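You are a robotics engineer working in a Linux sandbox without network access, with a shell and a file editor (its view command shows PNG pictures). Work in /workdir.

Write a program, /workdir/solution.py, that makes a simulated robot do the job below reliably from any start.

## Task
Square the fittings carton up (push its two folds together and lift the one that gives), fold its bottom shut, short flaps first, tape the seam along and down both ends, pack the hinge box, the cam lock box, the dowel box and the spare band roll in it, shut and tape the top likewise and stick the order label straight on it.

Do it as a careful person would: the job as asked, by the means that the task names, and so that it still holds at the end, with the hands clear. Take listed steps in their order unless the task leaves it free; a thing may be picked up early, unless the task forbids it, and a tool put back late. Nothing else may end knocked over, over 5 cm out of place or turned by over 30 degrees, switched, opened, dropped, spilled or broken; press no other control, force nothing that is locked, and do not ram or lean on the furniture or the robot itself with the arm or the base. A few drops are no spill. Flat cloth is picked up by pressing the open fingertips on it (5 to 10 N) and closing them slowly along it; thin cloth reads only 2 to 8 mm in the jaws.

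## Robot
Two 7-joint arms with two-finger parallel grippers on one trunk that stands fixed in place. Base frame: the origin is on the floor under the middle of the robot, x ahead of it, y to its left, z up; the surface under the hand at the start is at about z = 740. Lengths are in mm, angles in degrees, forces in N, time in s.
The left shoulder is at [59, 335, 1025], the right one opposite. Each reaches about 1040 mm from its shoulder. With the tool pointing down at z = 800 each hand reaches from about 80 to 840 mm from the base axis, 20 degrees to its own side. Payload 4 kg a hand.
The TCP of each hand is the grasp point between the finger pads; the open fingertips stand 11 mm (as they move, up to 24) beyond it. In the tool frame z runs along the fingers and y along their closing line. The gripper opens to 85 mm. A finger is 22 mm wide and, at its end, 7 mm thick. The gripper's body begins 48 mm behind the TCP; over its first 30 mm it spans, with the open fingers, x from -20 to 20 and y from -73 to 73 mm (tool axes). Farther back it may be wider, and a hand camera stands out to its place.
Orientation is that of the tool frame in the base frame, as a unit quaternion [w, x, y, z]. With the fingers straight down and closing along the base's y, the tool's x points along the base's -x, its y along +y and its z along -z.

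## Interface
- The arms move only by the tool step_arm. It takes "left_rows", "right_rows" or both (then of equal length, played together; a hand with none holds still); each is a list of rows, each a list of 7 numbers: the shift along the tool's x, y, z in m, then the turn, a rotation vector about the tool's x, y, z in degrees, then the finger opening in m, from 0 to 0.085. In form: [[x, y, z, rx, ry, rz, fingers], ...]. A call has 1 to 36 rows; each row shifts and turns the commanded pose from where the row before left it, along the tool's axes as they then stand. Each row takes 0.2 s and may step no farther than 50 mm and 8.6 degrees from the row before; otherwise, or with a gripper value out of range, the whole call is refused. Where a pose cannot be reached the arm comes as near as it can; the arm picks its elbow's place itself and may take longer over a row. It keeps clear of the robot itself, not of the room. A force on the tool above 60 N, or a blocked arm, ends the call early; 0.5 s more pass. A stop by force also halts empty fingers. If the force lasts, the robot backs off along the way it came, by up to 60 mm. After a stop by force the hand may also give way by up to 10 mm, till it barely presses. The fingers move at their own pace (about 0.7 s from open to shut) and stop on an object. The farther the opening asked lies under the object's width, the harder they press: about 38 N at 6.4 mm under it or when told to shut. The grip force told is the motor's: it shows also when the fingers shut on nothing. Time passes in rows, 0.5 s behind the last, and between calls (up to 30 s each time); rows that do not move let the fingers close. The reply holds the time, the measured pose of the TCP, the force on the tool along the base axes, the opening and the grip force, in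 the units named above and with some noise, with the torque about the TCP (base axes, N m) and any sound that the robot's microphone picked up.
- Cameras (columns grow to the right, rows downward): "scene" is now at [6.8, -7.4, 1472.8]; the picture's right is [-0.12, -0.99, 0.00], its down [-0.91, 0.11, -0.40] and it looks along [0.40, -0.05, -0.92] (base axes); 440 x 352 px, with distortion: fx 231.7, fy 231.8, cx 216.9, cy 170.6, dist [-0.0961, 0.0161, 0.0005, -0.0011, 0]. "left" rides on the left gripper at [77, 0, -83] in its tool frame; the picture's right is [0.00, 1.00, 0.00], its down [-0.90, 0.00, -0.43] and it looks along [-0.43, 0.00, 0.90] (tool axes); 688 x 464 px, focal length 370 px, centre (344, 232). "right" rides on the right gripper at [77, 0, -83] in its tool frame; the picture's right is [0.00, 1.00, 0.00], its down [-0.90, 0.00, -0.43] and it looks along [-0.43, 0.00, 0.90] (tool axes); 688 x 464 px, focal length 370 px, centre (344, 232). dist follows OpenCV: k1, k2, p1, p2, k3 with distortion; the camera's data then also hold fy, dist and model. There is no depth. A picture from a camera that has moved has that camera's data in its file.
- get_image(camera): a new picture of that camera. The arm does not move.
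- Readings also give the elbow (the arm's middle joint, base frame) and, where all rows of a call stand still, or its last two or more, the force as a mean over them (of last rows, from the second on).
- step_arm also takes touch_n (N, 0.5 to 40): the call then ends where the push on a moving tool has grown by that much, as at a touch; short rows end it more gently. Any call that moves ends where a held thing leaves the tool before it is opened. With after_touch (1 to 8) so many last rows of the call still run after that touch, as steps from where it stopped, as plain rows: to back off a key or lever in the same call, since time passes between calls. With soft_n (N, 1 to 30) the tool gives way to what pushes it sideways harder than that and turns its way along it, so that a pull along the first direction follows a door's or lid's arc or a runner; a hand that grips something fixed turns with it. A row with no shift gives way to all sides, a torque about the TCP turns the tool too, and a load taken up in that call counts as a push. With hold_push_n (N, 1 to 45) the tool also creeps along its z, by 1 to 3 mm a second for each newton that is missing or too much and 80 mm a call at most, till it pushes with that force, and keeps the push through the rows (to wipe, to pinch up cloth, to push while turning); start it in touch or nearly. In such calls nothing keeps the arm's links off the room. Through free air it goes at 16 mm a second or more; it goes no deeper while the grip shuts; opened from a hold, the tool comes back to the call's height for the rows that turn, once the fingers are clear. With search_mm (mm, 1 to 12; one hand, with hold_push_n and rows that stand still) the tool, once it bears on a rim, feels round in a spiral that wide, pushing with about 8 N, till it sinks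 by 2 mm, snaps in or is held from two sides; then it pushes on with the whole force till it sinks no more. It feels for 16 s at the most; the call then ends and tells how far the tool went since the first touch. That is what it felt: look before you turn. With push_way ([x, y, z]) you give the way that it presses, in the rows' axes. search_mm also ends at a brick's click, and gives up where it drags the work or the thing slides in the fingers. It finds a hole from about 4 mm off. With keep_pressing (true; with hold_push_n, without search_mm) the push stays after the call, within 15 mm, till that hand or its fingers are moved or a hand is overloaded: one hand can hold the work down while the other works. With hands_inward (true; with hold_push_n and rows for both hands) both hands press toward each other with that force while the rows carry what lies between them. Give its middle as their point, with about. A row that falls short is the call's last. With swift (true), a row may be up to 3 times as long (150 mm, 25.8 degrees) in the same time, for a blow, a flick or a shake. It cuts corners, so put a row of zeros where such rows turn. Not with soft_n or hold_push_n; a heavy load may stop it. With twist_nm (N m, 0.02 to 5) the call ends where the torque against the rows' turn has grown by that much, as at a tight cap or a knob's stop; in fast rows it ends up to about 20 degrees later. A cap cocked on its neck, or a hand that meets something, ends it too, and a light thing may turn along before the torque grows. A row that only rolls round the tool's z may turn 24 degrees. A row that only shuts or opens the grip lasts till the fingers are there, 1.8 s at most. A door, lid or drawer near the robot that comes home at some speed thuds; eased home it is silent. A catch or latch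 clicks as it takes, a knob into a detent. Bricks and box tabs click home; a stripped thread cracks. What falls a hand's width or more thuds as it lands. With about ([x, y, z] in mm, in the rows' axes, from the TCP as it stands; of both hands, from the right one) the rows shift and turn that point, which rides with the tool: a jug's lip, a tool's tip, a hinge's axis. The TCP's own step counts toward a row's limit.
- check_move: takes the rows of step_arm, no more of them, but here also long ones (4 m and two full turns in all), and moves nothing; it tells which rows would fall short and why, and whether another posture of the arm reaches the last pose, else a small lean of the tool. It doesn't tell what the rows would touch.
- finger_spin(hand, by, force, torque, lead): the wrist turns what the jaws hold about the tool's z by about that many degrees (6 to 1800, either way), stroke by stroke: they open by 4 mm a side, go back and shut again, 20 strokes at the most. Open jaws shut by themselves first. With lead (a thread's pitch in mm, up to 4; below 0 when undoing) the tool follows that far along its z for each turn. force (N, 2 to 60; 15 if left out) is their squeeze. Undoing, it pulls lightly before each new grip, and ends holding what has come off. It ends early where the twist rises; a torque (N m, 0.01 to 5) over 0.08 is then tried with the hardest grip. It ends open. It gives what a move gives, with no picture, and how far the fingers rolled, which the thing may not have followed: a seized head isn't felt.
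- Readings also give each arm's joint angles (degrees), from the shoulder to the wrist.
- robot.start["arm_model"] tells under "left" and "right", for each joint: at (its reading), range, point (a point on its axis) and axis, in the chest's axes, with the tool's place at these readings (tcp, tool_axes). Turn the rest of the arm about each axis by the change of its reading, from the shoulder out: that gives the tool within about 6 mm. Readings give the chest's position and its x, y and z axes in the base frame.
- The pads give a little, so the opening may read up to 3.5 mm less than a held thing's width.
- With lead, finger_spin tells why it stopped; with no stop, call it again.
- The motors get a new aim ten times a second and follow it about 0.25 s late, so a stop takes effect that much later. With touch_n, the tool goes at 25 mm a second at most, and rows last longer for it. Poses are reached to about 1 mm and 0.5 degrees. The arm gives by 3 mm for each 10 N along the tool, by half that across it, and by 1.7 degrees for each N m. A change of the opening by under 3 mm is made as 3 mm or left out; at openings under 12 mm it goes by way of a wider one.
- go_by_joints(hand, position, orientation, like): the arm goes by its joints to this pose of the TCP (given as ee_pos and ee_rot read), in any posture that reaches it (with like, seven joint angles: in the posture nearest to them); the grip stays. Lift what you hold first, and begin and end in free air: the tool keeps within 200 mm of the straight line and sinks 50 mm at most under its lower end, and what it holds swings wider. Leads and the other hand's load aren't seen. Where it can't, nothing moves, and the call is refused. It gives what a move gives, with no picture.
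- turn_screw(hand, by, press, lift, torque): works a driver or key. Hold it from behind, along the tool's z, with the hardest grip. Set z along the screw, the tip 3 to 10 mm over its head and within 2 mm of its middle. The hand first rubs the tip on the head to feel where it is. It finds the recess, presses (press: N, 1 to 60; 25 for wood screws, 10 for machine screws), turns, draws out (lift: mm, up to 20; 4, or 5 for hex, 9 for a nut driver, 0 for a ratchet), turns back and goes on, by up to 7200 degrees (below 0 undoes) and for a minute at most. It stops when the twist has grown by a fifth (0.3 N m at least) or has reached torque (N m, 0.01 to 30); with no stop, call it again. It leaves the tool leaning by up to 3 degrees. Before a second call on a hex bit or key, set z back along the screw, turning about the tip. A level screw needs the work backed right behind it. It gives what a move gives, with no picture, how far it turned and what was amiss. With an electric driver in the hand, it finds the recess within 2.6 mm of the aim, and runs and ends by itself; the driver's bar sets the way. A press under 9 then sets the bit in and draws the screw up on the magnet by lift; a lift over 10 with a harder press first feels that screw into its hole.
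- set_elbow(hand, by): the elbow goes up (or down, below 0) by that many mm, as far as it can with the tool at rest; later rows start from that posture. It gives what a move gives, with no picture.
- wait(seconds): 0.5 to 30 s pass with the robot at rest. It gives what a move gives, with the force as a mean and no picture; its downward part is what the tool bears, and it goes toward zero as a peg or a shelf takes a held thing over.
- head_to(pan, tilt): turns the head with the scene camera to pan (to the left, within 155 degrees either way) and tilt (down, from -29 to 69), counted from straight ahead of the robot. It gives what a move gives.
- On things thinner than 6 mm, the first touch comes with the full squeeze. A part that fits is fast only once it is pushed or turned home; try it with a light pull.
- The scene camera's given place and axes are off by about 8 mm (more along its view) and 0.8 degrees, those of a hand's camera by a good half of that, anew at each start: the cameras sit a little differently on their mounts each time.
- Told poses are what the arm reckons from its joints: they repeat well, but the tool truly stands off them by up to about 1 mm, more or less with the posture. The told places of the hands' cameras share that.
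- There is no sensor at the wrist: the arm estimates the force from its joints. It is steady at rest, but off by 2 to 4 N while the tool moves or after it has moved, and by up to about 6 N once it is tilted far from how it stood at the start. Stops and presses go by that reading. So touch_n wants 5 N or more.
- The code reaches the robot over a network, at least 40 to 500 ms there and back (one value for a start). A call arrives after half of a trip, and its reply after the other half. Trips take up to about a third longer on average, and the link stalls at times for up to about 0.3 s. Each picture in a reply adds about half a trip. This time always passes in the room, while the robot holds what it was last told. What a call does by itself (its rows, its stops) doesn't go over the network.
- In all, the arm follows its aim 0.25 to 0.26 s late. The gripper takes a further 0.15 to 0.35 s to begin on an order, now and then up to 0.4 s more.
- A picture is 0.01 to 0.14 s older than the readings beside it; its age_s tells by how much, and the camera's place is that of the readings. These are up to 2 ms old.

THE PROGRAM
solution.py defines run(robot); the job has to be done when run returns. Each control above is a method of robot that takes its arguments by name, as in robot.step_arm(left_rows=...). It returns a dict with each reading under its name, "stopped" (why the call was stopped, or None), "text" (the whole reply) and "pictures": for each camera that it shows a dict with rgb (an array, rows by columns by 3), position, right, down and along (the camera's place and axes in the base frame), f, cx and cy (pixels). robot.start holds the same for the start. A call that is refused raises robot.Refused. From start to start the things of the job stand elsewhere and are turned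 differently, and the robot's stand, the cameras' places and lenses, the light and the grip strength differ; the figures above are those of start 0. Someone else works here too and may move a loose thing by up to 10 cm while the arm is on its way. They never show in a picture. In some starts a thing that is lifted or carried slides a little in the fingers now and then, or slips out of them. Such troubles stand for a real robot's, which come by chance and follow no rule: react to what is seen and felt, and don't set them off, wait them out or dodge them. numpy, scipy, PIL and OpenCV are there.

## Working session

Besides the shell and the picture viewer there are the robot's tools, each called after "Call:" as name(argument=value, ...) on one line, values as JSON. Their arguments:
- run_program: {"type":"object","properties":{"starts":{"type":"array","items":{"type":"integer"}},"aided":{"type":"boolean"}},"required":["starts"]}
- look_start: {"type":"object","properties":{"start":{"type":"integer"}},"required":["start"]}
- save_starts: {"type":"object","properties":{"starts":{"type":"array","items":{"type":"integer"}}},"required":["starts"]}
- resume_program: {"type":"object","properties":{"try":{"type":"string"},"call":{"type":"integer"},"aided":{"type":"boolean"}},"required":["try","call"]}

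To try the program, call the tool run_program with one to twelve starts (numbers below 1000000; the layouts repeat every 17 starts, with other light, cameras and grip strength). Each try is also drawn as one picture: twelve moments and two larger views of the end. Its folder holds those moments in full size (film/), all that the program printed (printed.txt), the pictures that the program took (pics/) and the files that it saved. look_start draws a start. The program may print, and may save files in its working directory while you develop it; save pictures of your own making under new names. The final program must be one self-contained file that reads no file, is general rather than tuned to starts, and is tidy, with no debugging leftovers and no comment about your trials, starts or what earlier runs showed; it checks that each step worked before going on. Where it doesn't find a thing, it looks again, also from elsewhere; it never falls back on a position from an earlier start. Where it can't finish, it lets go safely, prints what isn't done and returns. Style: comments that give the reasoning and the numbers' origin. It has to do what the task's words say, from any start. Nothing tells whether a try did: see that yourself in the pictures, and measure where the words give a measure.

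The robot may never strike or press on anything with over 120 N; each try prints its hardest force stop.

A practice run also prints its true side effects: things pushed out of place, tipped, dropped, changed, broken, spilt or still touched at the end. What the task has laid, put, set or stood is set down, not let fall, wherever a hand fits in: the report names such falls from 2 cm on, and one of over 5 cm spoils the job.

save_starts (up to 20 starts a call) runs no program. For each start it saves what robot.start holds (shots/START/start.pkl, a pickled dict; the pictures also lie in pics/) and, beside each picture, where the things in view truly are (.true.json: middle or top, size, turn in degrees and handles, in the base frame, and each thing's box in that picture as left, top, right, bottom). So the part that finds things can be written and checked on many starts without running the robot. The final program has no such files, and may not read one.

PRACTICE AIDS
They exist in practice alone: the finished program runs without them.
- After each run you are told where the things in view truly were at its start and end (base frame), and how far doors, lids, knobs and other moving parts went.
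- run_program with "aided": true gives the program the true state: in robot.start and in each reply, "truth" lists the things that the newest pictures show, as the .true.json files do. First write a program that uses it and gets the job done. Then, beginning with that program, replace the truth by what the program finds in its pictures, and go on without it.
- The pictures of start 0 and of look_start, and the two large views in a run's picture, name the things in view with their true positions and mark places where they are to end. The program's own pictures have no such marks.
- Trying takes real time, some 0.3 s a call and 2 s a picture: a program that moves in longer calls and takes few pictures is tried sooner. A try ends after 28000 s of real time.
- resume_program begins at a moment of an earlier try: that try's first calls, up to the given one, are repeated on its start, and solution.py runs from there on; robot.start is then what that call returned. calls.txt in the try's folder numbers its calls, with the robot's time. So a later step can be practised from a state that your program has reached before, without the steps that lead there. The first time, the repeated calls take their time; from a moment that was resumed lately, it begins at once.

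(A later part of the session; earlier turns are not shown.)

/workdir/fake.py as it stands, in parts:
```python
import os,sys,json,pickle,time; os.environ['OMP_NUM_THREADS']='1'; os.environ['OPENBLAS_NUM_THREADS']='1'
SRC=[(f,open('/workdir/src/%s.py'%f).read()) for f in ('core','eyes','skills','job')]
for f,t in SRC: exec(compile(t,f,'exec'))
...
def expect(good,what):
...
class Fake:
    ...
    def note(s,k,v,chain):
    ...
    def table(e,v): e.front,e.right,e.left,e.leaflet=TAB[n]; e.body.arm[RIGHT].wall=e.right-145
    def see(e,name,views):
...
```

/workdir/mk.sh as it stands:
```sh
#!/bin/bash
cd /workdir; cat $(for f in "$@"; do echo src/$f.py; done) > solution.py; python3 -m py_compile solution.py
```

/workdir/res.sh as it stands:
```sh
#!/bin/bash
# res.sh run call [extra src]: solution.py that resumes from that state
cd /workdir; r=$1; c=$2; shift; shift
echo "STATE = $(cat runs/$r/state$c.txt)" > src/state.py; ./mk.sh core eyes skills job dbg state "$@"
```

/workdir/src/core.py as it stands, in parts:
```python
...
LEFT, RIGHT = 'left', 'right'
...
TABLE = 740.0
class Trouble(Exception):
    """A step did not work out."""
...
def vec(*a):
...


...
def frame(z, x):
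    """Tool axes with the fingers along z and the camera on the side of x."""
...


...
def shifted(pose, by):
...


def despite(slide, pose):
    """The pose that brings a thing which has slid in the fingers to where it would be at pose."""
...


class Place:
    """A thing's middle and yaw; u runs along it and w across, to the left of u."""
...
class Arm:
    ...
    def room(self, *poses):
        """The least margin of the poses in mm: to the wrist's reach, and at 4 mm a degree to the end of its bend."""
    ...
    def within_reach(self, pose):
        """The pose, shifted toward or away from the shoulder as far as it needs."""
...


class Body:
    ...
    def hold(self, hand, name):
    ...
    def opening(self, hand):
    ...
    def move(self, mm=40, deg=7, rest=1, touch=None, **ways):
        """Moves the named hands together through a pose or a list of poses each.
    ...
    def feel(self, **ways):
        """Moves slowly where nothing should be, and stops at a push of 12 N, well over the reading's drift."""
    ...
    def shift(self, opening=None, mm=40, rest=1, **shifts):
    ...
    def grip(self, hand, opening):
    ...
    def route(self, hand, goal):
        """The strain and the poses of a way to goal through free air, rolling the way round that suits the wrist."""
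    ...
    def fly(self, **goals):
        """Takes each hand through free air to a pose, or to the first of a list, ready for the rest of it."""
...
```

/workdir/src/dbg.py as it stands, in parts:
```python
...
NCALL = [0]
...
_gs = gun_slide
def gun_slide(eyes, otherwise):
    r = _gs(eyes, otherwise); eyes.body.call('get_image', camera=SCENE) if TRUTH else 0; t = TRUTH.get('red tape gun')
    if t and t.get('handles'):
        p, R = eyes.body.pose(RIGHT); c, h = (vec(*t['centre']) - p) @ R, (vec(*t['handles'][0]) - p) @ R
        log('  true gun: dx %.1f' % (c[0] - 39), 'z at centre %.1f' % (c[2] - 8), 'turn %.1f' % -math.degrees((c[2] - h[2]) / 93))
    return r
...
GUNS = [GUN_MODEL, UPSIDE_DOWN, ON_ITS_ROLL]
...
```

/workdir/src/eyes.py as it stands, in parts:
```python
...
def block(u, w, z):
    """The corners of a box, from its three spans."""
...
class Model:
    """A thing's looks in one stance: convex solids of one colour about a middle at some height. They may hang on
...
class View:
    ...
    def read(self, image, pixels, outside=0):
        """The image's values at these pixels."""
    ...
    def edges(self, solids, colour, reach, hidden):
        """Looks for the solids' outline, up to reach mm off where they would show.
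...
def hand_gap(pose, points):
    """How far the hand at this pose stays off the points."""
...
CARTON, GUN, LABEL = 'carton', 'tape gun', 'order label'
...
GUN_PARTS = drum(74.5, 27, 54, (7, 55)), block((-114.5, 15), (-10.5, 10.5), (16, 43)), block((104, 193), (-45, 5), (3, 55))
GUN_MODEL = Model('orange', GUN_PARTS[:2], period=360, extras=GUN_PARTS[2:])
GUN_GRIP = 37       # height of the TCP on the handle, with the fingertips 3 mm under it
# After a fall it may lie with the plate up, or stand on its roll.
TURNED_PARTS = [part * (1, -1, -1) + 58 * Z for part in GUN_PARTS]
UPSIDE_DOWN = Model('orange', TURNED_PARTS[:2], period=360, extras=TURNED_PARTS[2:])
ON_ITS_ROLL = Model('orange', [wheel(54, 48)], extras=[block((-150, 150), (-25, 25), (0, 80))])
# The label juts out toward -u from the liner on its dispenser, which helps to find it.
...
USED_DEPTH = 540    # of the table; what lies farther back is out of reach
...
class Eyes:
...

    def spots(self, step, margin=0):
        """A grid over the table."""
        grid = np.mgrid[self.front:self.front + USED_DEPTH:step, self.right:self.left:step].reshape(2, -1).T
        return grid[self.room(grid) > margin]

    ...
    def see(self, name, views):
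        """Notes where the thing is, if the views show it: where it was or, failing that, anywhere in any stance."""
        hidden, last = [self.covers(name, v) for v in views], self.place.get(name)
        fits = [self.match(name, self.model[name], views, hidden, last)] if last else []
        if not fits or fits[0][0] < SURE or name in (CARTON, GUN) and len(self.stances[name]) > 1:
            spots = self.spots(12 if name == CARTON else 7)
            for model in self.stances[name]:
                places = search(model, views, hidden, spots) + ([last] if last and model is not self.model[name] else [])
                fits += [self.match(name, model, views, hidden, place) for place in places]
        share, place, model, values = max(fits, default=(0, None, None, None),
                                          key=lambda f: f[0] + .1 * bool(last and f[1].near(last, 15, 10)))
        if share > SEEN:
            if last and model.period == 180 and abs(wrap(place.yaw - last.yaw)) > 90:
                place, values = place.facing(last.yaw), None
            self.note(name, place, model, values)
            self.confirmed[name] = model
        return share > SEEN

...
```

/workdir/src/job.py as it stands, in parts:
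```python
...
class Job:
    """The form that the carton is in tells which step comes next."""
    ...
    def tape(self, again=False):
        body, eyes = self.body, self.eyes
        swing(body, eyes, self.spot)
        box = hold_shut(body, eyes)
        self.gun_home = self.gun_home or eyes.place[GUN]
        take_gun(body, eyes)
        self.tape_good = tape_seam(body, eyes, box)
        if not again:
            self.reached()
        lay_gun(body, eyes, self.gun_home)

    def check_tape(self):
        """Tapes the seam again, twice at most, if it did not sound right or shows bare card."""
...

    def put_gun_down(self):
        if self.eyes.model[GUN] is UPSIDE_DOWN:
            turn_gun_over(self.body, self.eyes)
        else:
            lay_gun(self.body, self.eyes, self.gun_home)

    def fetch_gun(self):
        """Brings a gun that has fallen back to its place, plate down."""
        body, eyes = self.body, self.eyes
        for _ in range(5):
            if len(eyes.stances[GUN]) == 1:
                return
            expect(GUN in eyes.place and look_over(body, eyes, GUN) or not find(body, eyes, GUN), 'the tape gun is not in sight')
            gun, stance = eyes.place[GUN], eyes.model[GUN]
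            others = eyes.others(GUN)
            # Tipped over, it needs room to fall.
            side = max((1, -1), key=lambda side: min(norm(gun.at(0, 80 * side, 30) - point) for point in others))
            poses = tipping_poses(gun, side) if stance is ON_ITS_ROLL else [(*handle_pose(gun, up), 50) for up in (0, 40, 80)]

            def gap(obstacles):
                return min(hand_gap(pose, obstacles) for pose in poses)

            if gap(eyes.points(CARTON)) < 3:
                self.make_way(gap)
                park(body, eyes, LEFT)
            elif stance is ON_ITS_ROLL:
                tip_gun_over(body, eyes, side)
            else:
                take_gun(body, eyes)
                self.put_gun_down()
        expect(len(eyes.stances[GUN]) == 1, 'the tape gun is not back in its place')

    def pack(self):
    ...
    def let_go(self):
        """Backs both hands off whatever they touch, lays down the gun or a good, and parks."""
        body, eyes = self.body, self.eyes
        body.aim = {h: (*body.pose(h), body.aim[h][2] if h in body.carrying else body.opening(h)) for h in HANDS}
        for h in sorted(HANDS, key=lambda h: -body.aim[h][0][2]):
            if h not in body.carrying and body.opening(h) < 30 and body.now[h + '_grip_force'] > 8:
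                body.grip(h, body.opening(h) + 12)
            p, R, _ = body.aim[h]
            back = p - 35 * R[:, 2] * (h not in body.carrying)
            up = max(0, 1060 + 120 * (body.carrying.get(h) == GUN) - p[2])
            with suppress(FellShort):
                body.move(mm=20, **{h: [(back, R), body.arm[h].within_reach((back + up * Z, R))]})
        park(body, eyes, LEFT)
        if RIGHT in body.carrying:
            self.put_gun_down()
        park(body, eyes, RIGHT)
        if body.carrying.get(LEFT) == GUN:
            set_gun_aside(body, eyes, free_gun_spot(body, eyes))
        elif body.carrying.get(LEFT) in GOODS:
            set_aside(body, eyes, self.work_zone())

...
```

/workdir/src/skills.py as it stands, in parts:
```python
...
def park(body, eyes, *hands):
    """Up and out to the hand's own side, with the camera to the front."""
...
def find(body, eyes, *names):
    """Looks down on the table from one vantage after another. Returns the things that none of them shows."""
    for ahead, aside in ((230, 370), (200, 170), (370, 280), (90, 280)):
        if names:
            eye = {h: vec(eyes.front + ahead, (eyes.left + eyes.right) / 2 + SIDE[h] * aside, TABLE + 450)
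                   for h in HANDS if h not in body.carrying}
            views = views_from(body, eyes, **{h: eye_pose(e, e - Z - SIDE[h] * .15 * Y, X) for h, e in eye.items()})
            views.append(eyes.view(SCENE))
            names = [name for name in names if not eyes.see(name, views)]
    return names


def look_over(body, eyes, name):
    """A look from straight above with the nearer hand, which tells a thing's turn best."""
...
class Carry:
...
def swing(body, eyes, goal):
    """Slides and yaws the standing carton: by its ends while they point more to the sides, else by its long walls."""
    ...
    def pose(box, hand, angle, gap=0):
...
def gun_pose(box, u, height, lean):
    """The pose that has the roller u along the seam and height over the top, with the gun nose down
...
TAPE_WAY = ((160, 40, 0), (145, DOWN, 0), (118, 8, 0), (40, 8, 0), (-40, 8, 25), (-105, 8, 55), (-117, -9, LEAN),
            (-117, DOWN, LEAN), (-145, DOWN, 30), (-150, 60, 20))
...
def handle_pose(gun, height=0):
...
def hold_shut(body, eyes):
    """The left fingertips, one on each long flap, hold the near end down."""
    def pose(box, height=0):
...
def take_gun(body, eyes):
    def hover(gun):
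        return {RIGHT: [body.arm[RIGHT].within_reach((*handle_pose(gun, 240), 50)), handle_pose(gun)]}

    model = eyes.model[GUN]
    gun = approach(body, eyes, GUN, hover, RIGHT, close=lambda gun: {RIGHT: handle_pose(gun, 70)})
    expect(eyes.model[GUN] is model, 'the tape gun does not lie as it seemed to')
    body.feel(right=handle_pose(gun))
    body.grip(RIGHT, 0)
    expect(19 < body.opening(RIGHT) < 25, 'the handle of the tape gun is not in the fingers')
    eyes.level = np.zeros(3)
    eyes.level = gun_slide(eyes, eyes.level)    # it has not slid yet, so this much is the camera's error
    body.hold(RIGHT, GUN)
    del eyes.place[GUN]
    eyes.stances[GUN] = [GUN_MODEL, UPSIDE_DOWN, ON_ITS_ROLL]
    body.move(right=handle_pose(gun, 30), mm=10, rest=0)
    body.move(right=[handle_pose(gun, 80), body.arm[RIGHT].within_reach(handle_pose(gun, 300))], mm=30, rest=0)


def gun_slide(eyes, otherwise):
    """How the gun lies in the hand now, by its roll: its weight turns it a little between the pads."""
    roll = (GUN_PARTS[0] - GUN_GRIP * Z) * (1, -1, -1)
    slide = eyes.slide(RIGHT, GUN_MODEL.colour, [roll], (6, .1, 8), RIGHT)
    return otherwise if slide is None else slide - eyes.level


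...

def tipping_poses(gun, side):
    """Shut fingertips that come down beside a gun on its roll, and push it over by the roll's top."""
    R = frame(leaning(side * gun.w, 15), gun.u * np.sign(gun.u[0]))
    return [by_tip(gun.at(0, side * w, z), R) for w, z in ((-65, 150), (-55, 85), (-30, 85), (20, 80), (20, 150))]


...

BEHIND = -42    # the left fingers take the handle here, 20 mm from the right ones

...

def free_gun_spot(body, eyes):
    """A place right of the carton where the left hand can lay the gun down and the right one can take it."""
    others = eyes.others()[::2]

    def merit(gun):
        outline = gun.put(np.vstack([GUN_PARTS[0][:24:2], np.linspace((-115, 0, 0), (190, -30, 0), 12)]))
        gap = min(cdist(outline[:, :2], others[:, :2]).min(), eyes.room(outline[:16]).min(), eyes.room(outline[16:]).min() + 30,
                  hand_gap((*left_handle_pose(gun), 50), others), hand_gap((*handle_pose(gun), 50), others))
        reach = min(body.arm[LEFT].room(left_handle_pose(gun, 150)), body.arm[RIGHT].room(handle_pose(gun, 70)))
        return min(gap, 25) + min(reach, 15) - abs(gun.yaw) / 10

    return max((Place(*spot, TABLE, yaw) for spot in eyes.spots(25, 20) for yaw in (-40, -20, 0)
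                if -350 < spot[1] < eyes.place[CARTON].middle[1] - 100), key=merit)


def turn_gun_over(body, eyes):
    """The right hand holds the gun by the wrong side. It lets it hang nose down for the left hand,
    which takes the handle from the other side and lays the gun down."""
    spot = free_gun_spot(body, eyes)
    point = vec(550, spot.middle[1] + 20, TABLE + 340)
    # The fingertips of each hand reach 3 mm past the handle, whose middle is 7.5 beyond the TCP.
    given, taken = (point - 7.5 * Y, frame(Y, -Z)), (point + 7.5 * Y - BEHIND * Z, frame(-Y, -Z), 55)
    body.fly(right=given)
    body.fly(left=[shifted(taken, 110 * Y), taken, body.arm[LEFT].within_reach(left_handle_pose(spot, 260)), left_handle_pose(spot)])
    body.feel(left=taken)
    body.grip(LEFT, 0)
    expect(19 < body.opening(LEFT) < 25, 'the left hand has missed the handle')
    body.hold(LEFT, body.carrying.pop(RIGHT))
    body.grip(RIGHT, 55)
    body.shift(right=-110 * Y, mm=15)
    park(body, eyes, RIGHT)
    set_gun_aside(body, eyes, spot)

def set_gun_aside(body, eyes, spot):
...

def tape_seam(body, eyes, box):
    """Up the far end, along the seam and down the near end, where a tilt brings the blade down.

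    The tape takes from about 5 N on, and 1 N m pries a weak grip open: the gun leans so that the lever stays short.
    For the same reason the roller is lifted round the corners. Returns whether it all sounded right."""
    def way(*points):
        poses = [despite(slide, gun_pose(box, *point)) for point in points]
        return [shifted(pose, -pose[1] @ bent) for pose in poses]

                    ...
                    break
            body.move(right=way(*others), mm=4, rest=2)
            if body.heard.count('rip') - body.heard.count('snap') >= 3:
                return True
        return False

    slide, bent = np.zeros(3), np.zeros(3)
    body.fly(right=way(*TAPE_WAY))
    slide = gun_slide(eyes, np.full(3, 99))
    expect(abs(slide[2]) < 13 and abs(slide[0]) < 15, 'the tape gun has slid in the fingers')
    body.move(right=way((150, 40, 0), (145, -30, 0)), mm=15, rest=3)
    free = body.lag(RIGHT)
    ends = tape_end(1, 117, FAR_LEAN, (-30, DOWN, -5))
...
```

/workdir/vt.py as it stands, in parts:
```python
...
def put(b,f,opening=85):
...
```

```bash
cd /workdir; ls runs/052_start6 | tr '\n' ' ' | head -c 1500; cat m.py; ./m.py a 2 1 runs/052_start6/o352_tap.jpg runs/052_start6/o354_tap.jpg runs/052_start6/o356_tap_NO.jpg
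```

```text
calls.txt film film.png log.txt o274_cam_NO.jpg o274_car.jpg o278_cam_NO.jpg o282_cam_NO.jpg o289_tap.jpg o291_tap.jpg o293_tap.jpg o296_fit.jpg o302_fit.jpg o313_car.jpg o317_tap.jpg o319_tap.jpg o322_fit.jpg o337_cam_NO.jpg o337_car.jpg o337_tap_NO.jpg o341_cam_NO.jpg o345_cam_NO.jpg o352_tap.jpg o354_tap.jpg o356_tap_NO.jpg o359_tap.jpg o369_cam_NO.jpg o369_car.jpg o369_tap_NO.jpg o375_tap.jpg o377_tap.jpg o379_tap_NO.jpg o382_tap.jpg o392_cam_NO.jpg o392_car.jpg o392_tap_NO.jpg o396_cam_NO.jpg o400_cam_NO.jpg o406_tap.jpg o408_tap.jpg o410_tap_NO.jpg o413_tap.jpg o423_cam_NO.jpg o423_car.jpg o423_tap_NO.jpg o427_cam_NO.jpg o431_cam_NO.jpg o437_tap.jpg o439_tap.jpg o441_tap_NO.jpg o444_tap.jpg pics printed.txt solution.py state226.txt state307.txt #!/usr/bin/env python3
# montage: m.py out cols scale [r] files...
import sys
from PIL import Image, ImageDraw
out,cols,sc=sys.argv[1],int(sys.argv[2]),float(sys.argv[3])
fs=sys.argv[4:]; r=False
if fs[0]=='r': r=True; fs=fs[1:]
ims=[Image.open(f).convert('RGB') for f in fs]
if r: ims=[i.rotate(180) if 'scene' not in f else i for i,f in zip(ims,fs)]
w=int(max(i.width for i in ims)*sc); h=int(max(i.height for i in ims)*sc)
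W=Image.new('RGB',(w*min(cols,len(ims)),h*((len(ims)+cols-1)//cols)))
for k,(i,f) in enumerate(zip(ims,fs)):
    s=min(w/i.width,h/i.height)
    j=i.resize((int(i.width*s),int(i.height*s)),Image.LANCZOS)
    ImageDraw.Draw(j).text((3,3),f.split('/')[-1][:-4] if cols<9 else '',fill=(255,255,0))
    W.paste(j,(w*(k%cols),h*(k//cols)))
W.save('/workdir/v/'+out+'.png')
```

View /workdir/v/a.png

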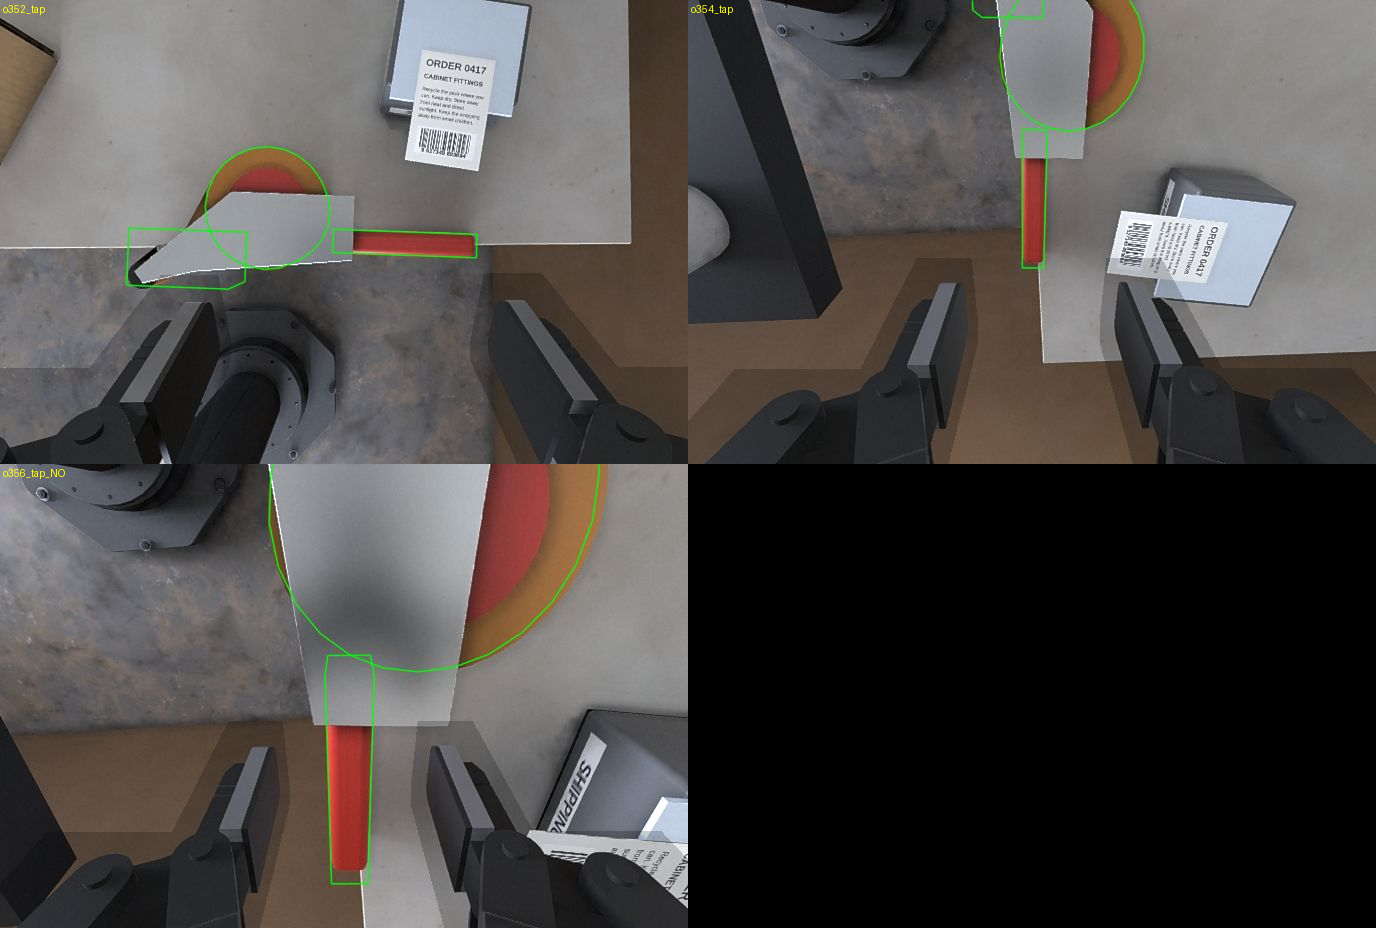

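```bash
cd /workdir; ./m.py a 1 0.9 runs/052_start6/o274_cam_NO.jpg runs/052_start6/o278_cam_NO.jpg runs/052_start6/o282_cam_NO.jpg
```

```text
(no output)
```

View /workdir/v/a.png

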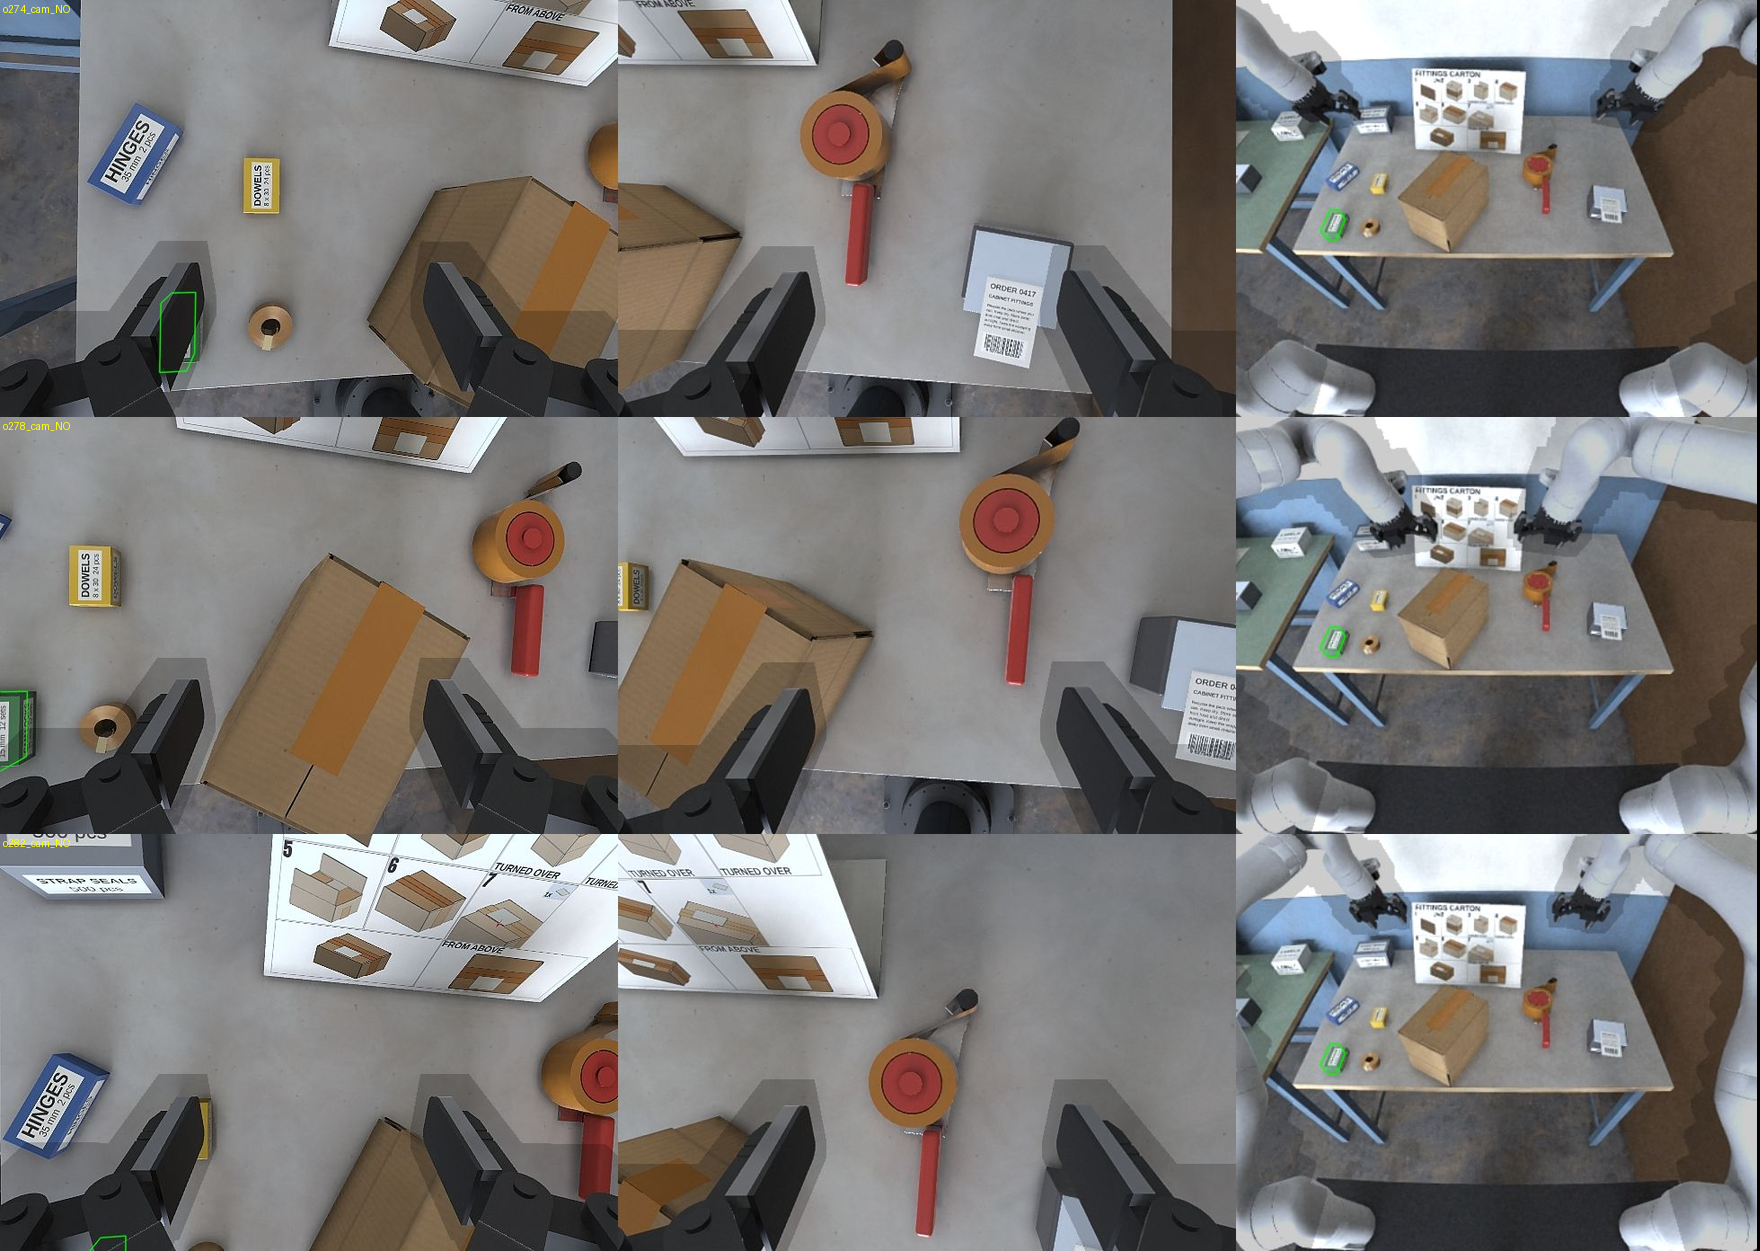

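```bash
cd /workdir; cat > /tmp/sub.py <<'EOF'
def sub(path, a, b, n=1):
    path = 'src/%s.py' % path if '.' not in path else path
    t=open(path).read(); assert t.count(a)>=1, (path, a[:60]); 
    assert n!=1 or t.count(a)==1, (path, a[:60], t.count(a))
    open(path,'w').write(t.replace(a,b))
def span(path, a, b, new):
    path = 'src/%s.py' % path
    t=open(path).read(); i=t.index(a); j=t.index(b,i+1); open(path,'w').write(t[:i]+new+t[j:])
EOF
cp /tmp/sub.py /workdir/sub.py; cat > /tmp/ed2.py <<'EOF'
import sys; sys.path.insert(0,'/workdir')
from sub import *
span('eyes','# After a fall it may lie','ON_ITS_ROLL =','''# After a fall it may stand on its roll, or lie with the plate up. That hides the roll up to w = 38
# and the handle from u = -6 on, so it is gripped farther back.
SET_BACK = 30
TURNED_PARTS = [part * (1, -1, -1) + (SET_BACK, 0, 58) for part in (
    GUN_PARTS[0][GUN_PARTS[0][:, 1] > 38], block((-114.5, -6), (-10.5, 10.5), (16, 43)), GUN_PARTS[0], GUN_PARTS[2])]
UPSIDE_DOWN = Model('orange', TURNED_PARTS[:2], period=360, extras=TURNED_PARTS[2:])
''')
sub('eyes','''        """A grid over the table."""
        grid = np.mgrid[self.front:self.front + USED_DEPTH:step, self.right:self.left:step].reshape(2, -1).T
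''','''        """A grid over the table, up to margin from its edges."""
        grid = np.mgrid[self.front + margin:self.front + USED_DEPTH:step, self.right:self.left:step].reshape(2, -1).T
''')
sub('eyes',"self.room(grid) > margin]","self.room(grid) >= margin]")
sub('eyes',"def spots(self, step, margin=0):","def spots(self, step, margin):")
sub('eyes',"self.spots(12 if name == CARTON else 7)","self.spots(12 if name == CARTON else 7, -30 * (name == GUN))")
sub('skills','''            names = [name for name in names if not eyes.see(name, views)]
    return names
''','''            names = [name for name in names if not eyes.see(name, views)]
    return [name for name in names if not (name in eyes.place and look_over(body, eyes, name))]
''')
span('skills','def gun_slide','def tipping_poses','''def gun_slide(eyes, hand, otherwise):
    """How the gun lies in the hand now, by its roll: its weight turns it a little between the pads."""
    roll = (GUN_PARTS[0] - GUN_GRIP * Z) * (1, -1, -1)
    slide = eyes.slide(hand, GUN_MODEL.colour, [roll], (6, .1, 8), hand)
    return otherwise if slide is None else slide - eyes.level


def lay_gun(body, eyes, hand, spot):
    above = body.arm[hand].within_reach(handle_pose(spot, 300))
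    body.fly(**{hand: [above, handle_pose(spot)]})
    body.move(**{hand: handle_pose(spot, 110)})
    slide = gun_slide(eyes, hand, np.zeros(3))
    body.move(rest=0, **{hand: despite(slide, handle_pose(spot, 40))})
    body.move(mm=5, rest=2, **{hand: despite(slide, handle_pose(spot))})
    del body.carrying[hand]
    eyes.note(GUN, spot, GUN_MODEL)
    body.grip(hand, 50)
    body.move(**{hand: [handle_pose(spot, 60), body.arm[hand].within_reach(handle_pose(spot, 240))]})


''')
span('skills','BEHIND = -42','def tape_seam','''def free_gun_spot(body, eyes):
    """A place right of the carton where the left hand can lay the gun down and the right one can take it."""
    others = eyes.others()[::2]

    def merit(gun):
        outline = gun.put(np.vstack([GUN_PARTS[0][:24:2], np.linspace((-115, 0, 0), (190, -30, 0), 12)]))
        gap = min(cdist(outline[:, :2], others[:, :2]).min(), eyes.room(outline[:16]).min(), eyes.room(outline[16:]).min() + 30,
                  hand_gap((*handle_pose(gun), 50), others))
        return min(gap, 25) + min(*[arm.room(handle_pose(gun, 110)) for arm in body.arm.values()], 15) - abs(gun.yaw) / 10

    return max((Place(*spot, TABLE, yaw) for spot in eyes.spots(25, 20) for yaw in (-40, -20, 0)
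                if -350 < spot[1] < eyes.place[CARTON].middle[1] - 100), key=merit)


def hand_gun_over(body, eyes, spot):
    """The right hand holds the gun by the wrong side. It lets it hang nose down over the spot
    for the left hand, which takes the handle from the other side."""
    point = vec(550, spot.middle[1] + 20, TABLE + 340)
    # The handle's middle is 7.5 beyond the TCP.
    given, taken = (point - 7.5 * Y, frame(Y, -Z)), (point + 10 * Y - SET_BACK * Z, frame(-Y, -Z), 50)
    body.fly(right=given)
    body.fly(left=[shifted(taken, 110 * Y), taken, body.arm[LEFT].within_reach(handle_pose(spot, 300)), handle_pose(spot)])
    body.feel(left=taken)
    body.grip(LEFT, 0)
    expect(19 < body.opening(LEFT) < 25, 'the left hand has missed the handle')
    body.hold(LEFT, body.carrying.pop(RIGHT))
    body.grip(RIGHT, 50)
    body.shift(right=-110 * Y, mm=15)
    park(body, eyes, RIGHT)


''')
sub('skills',"gun_slide(eyes, eyes.level)","gun_slide(eyes, RIGHT, eyes.level)")
sub('skills',"gun_slide(eyes, np.full(3, 99))","gun_slide(eyes, RIGHT, np.full(3, 99))")
span('job','    def put_gun_down','    def fetch_gun','''    def put_gun_down(self):
        """Back in its place if the right hand holds it the right way up, else by the left hand on a free spot."""
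        body, eyes = self.body, self.eyes
        if RIGHT in body.carrying and eyes.model[GUN] is GUN_MODEL:
            lay_gun(body, eyes, RIGHT, self.gun_home)
            eyes.stances[GUN] = [GUN_MODEL]
            return
        spot = free_gun_spot(body, eyes)
        if RIGHT in body.carrying:
            hand_gun_over(body, eyes, spot)
        lay_gun(body, eyes, LEFT, spot)
        park(body, eyes, LEFT)

''')
sub('job',"        lay_gun(body, eyes, self.gun_home)\n\n    def check_tape","        self.put_gun_down()\n\n    def check_tape")
sub('job','''        if RIGHT in body.carrying:
            self.put_gun_down()
        park(body, eyes, RIGHT)
        if body.carrying.get(LEFT) == GUN:
            set_gun_aside(body, eyes, free_gun_spot(body, eyes))
        elif body''','''        if GUN in body.carrying.values():
            self.put_gun_down()
        park(body, eyes, RIGHT)
        if body''')
sub('dbg','''def gun_slide(eyes, otherwise):
    r = _gs(eyes, otherwise);''','''def gun_slide(eyes, hand, otherwise):
    r = _gs(eyes, hand, otherwise);''')
sub('dbg',"p, R = eyes.body.pose(RIGHT); c, h","p, R = eyes.body.pose(hand); c, h")
EOF
python3 /tmp/ed2.py && ./mk.sh core eyes skills job dbg && GUN=1 W=300 python3 fake.py 0 1 4 6 10 15; cat vt.py | head -50; ls runs/052_start6/pics | sed -n 40,75p | tr '\n' ' '
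```

```text
0 a(514,20) s(454,180|-10) dow(622,356) cam(727,356) hin(362,416) G(427,-229,0) t591 j14 n208 cpu8 :: 5.hand_gun_:472 hands -15
1 a(618,180) s(594,180|-15) dow(446,468) cam(451,588) D(0,89,-57) G(531,-167,0) t553 j13 n193 cpu7 :: 5.hand_gun_:472 hands -16
4 a(630,140) s(630,140|-15) dow(682,424) G(627,-46,-20) t502 j11 n171 cpu6 :: 5.hand_gun_:472 hands -15; 5.lay_gun:420 l carto#27 -3
6 a(639,120) s(591,160|-20) dow(679,408) cam(584,508) D(-15,45,-5) G(564,-127,0) t544 j9 n189 cpu7 :: 5.hand_gun_:472 hands -16; 5.hand_gun_:477 r wall 7
10 a(589,80) s(589,160|-20) cam(646,544) G(526,-176,0) t544 j15 n189 cpu7 :: 5.hand_gun_:472 hands -15; 5.hand_gun_:477 r wall 9
15 a(618,160) s(618,160|-15) spa(726,412) cam(499,432) hin(634,432) dow(734,412) D(75,135,-3) G(579,-113,0) t604 j11 n217 cpu8 :: 0.set_aside:641 l spare#2 -2; 5.hand_gun_:472 hands -15
import os; os.environ['OMP_NUM_THREADS']='1'; os.environ['OPENBLAS_NUM_THREADS']='1'
import glob,json,time,sys,pickle,re
from ut import load,save
exec(''.join(open('/workdir/src/%s.py'%f).read() for f in ('core','eyes')))
class Still:
    class Refused(Exception): pass
    def __init__(s,n): s.start=pickle.load(open(f'/workdir/shots/{n%17}/start.pkl','rb'))
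def put(b,f,opening=85):
    p=load(f); h=f.split('_')[-1][:-4]
    R=np.column_stack([-.903*p['down']-.43*p['along'],p['right'],-.43*p['down']+.903*p['along']]); R=matrix(rotvec(R)); P=p['position']-R@vec(77,0,-83)
    q=b.joints(h); p0,R0=b.pose(h); b.aim[h]=(p0,R0,85)
    for pose in b.route(h,(P,R))[1]: q,_=b.arm[h].follow(q,pose)
    x,y,z,w=Rotation.from_matrix(R).as_quat(); b.now.update({h+'_ee_pos':P,h+'_ee_rot':[w,x,y,z],h+'_joint angles':q,h+'_opening':opening})
def mk(e,f): v=e.view(f.split('_')[-1][:-4],load(f)); v.file=f; return v
def show(v,solids,colour=None,s=1,reach=3,hidden=None):
    hidden=v.hidden if hidden is None else hidden
    im=cv2.resize(np.uint8(np.clip(v.rgb*140,0,255)),None,fx=s,fy=s,interpolation=cv2.INTER_CUBIC)
    im[cv2.resize(hidden,im.shape[1::-1])>0]//=2
    for q in solids: cv2.polylines(im,[cv2.convexHull(np.int32(((v.project(q)+.5)*s-.5)*8))],True,(0,255,255),1,cv2.LINE_AA,3)
    if colour:
        for p in v.edges(solids,colour,reach,hidden)[0][2]: cv2.circle(im,tuple(np.int32(((p+.5)*s-.5)*8)),8,(255,0,255),-1,cv2.LINE_AA,3)
    return im
def true_place(T,n):
    t=T[{GUN:'red tape gun'}.get(n,n)]; p=Place(*t['centre'],t['yaw'])
    if n==CARTON: return Place(*p.at(75),p.yaw)
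    if n==GUN: return Place(*p.at(-42,-18.4),p.yaw)
    return p.but(yaw=p.yaw+90) if n==LABEL else p
358_left.png 359_right.json 359_right.png 360_scene.json 360_scene.png 364_right.json 364_right.png 366_right.json 366_right.png 369_right.json 369_right.png 370_scene.json 370_scene.png 382_left.json 382_left.png 383_right.json 383_right.png 384_scene.json 384_scene.png 386_left.json 386_left.png 387_right.json 387_right.png 388_scene.json 388_scene.png 390_left.json 390_left.png 391_right.json 391_right.png 392_scene.json 392_scene.png 395_left.json 395_left.png 396_right.json 396_right.png 397_scene.json 
```

```bash
cd /workdir; cat > src/rec.py <<'EOF'
def _to(self):
    body, eyes = self.body, self.eyes
    if not hasattr(self, 'n'):
        self.n = 1; NCALL[0] = 333
        eyes.note(CARTON, Place(564, 151, 864, -29)); del eyes.place[GUN]; eyes.stances[GUN] = list(GUNS)
        body.aim[RIGHT] = (*body.pose(RIGHT), 40); body.aim[LEFT] = (*body.pose(LEFT), 60)
        raise Trouble('resumed')
    self.n += 1
    if self.n > 3:
        self.labelled = True; return
    swing(body, eyes, self.spot)
    box = hold_shut(body, eyes)
    take_gun(body, eyes)
    way = body.route(RIGHT, gun_pose(box, *TAPE_WAY[0]))[1]
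    body.move(mm=48, deg=8.4, rest=0, right=way[:[1, 3, 5][self.n - 1]])
    del body.carrying[RIGHT]; body.grip(RIGHT, 40)
    raise Trouble('dropped on purpose')
Job.turn_over = _to
EOF
./res.sh 052_start6 307 rec; sed -n '325,335p' runs/052_start6/calls.txt | cut -c1-150
```

```text
325 805.2 s step_arm
326 806.6 s step_arm
327 808.6 s step_arm
328 810.2 s step_arm
329 813.0 s step_arm
330 820.7 s step_arm
331 823.2 s go_by_joints
332 826.5 s go_by_joints
333 829.4 s step_arm
334 832.2 s step_arm
335 832.6 s get_image
```

Call:
resume_program(try="052_start6", call=333, aided=true)

```text
start 6: the program ran to its end; ended at 1390 s after 233 calls; force stops 0; side effects: none; picture: runs/053_start6/film.png
truly, at the start (base frame, mm): fittings carton middle [622.0, 161.0, 742.0], turned -85.0 degrees; hinge box middle [733.0, 573.0, 757.0], turned -28.0 degrees; fittings carton inside top [581.0, 158.0, 818.0], turned -85.0 degrees; cam lock box middle [801.0, 186.0, 755.0], turned 51.0 degrees; dowel box middle [619.0, 356.0, 756.0], turned -68.0 degrees; spare band roll middle [515.0, 408.0, 751.0], turned 169.0 degrees; order label middle [542.0, -347.0, 815.0], turned -100.0 degrees; fittings carton left bottom flap middle [537.0, 189.0, 748.0], turned to 0.0 degrees (shut 90.0, open 0.0); fittings carton back bottom flap middle [549.0, 5.0, 751.0], turned to 0.0 degrees (shut 90.0, open 0.0); fittings carton front bottom flap middle [536.0, 154.0, 742.0], turned to 0.0 degrees (shut 90.0, open 0.0); fittings carton left wall middle [620.0, 196.0, 748.0], turned to 2.0 degrees (shut 90.0, open 0.0); fittings carton back wall middle [635.0, 12.0, 751.0], turned to 178.0 degrees (shut 90.0, open 0.0); fittings carton left top flap middle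 [702.0, 203.0, 748.0], turned to 0.0 degrees (shut 90.0, open 0.0); red tape gun middle [610.0, -174.0, 769.0], turned 5.0 degrees
truly, at the end (base frame, mm): fittings carton middle [517.0, 92.0, 864.0], turned -20.0 degrees; hinge box middle [733.0, 573.0, 757.0], turned -28.0 degrees; fittings carton inside top [543.0, 164.0, 906.0], turned -20.0 degrees; cam lock box middle [519.0, 520.0, 755.0], turned 0.0 degrees; dowel box middle [700.0, 441.0, 756.0], turned 13.0 degrees; spare band roll middle [515.0, 408.0, 751.0], turned 169.0 degrees; order label middle [542.0, -347.0, 815.0], turned -100.0 degrees; fittings carton back bottom flap middle [556.0, 201.0, 912.0], turned to 90.3 degrees (shut 90.0, open 0.0); fittings carton left bottom flap middle [474.0, 190.0, 908.0], turned to 90.0 degrees (shut 90.0, open 0.0); fittings carton back wall middle [569.0, 237.0, 864.0], turned to 89.8 degrees (shut 90.0, open 0.0); fittings carton left wall middle [438.0, 203.0, 864.0], turned to 90.2 degrees (shut 90.0, open 0.0); fittings carton front bottom flap middle [530.0, 128.0, 912.0], turned to 90.3 degrees (shut 90.0, open 0.0); order label dispenser middle [591.0, -356.0, 777.0], turned -100.0 degrees; fittings carton right bottom flap middle [612.0, 139.0, 908.0], turned to 90.0 degrees (shut 90.0, open 0.0); fittings carton back top flap middle [569.0, 236.0, 778.0], turned to 0.8 degrees (shut 90.0, open 0.0); fittings carton left top flap middle [438.0, 203.0, 782.0], turned to 0.0 degrees (shut 90.0, open 0.0)
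truly, parts that move: fittings carton left bottom flap turns from 90 (shut) to 0 (open) degrees: 0 at the start, 0 to 90 on the way, 90 at the end; fittings carton back bottom flap turns from 90 (shut) to 0 (open) degrees: 0 at the start, 0 to 90.3 on the way, 90.3 at the end; fittings carton front bottom flap turns from 90 (shut) to 0 (open) degrees: 0 at the start, 0 to 90.3 on the way, 90.3 at the end; fittings carton left wall turns from 90 (shut) to 0 (open) degrees: 2 at the start, 2 to 90.2 on the way, 90.2 at the end; fittings carton back wall turns from 90 (shut) to 0 (open) degrees: 178 at the start, 89.8 to 178 on the way, 89.8 at the end; fittings carton left top flap turns from 90 (shut) to 0 (open) degrees: 0 at the start, 0 to 0 on the way, 0 at the end; fittings carton front top flap turns from 90 (shut) to 0 (open) degrees: 0.8 at the start, -0.8 to 3.2 on the way, -0.3 at the end; fittings carton back top flap turns from 90 (shut) to 0 (open) degrees: 1.5 at the start, 0.7 to 1.5 on the way, 0.8 at the end
Trying to turn it over: the right hand did not get where it was sent.
Trying to turn it over: dropped on purpose.
Trying to turn it over: the right hand did not get where it was sent.
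Trying to turn it over: the tape gun is not as expected.
Trying to turn it over: the right hand did not get where it was sent.
Trying to turn it over: the right hand did not get where it was sent.
Not done: turn it over; stand it upright; pack it and fold the short top flaps; fold the long top flaps; tape the top; stick the label on.
```

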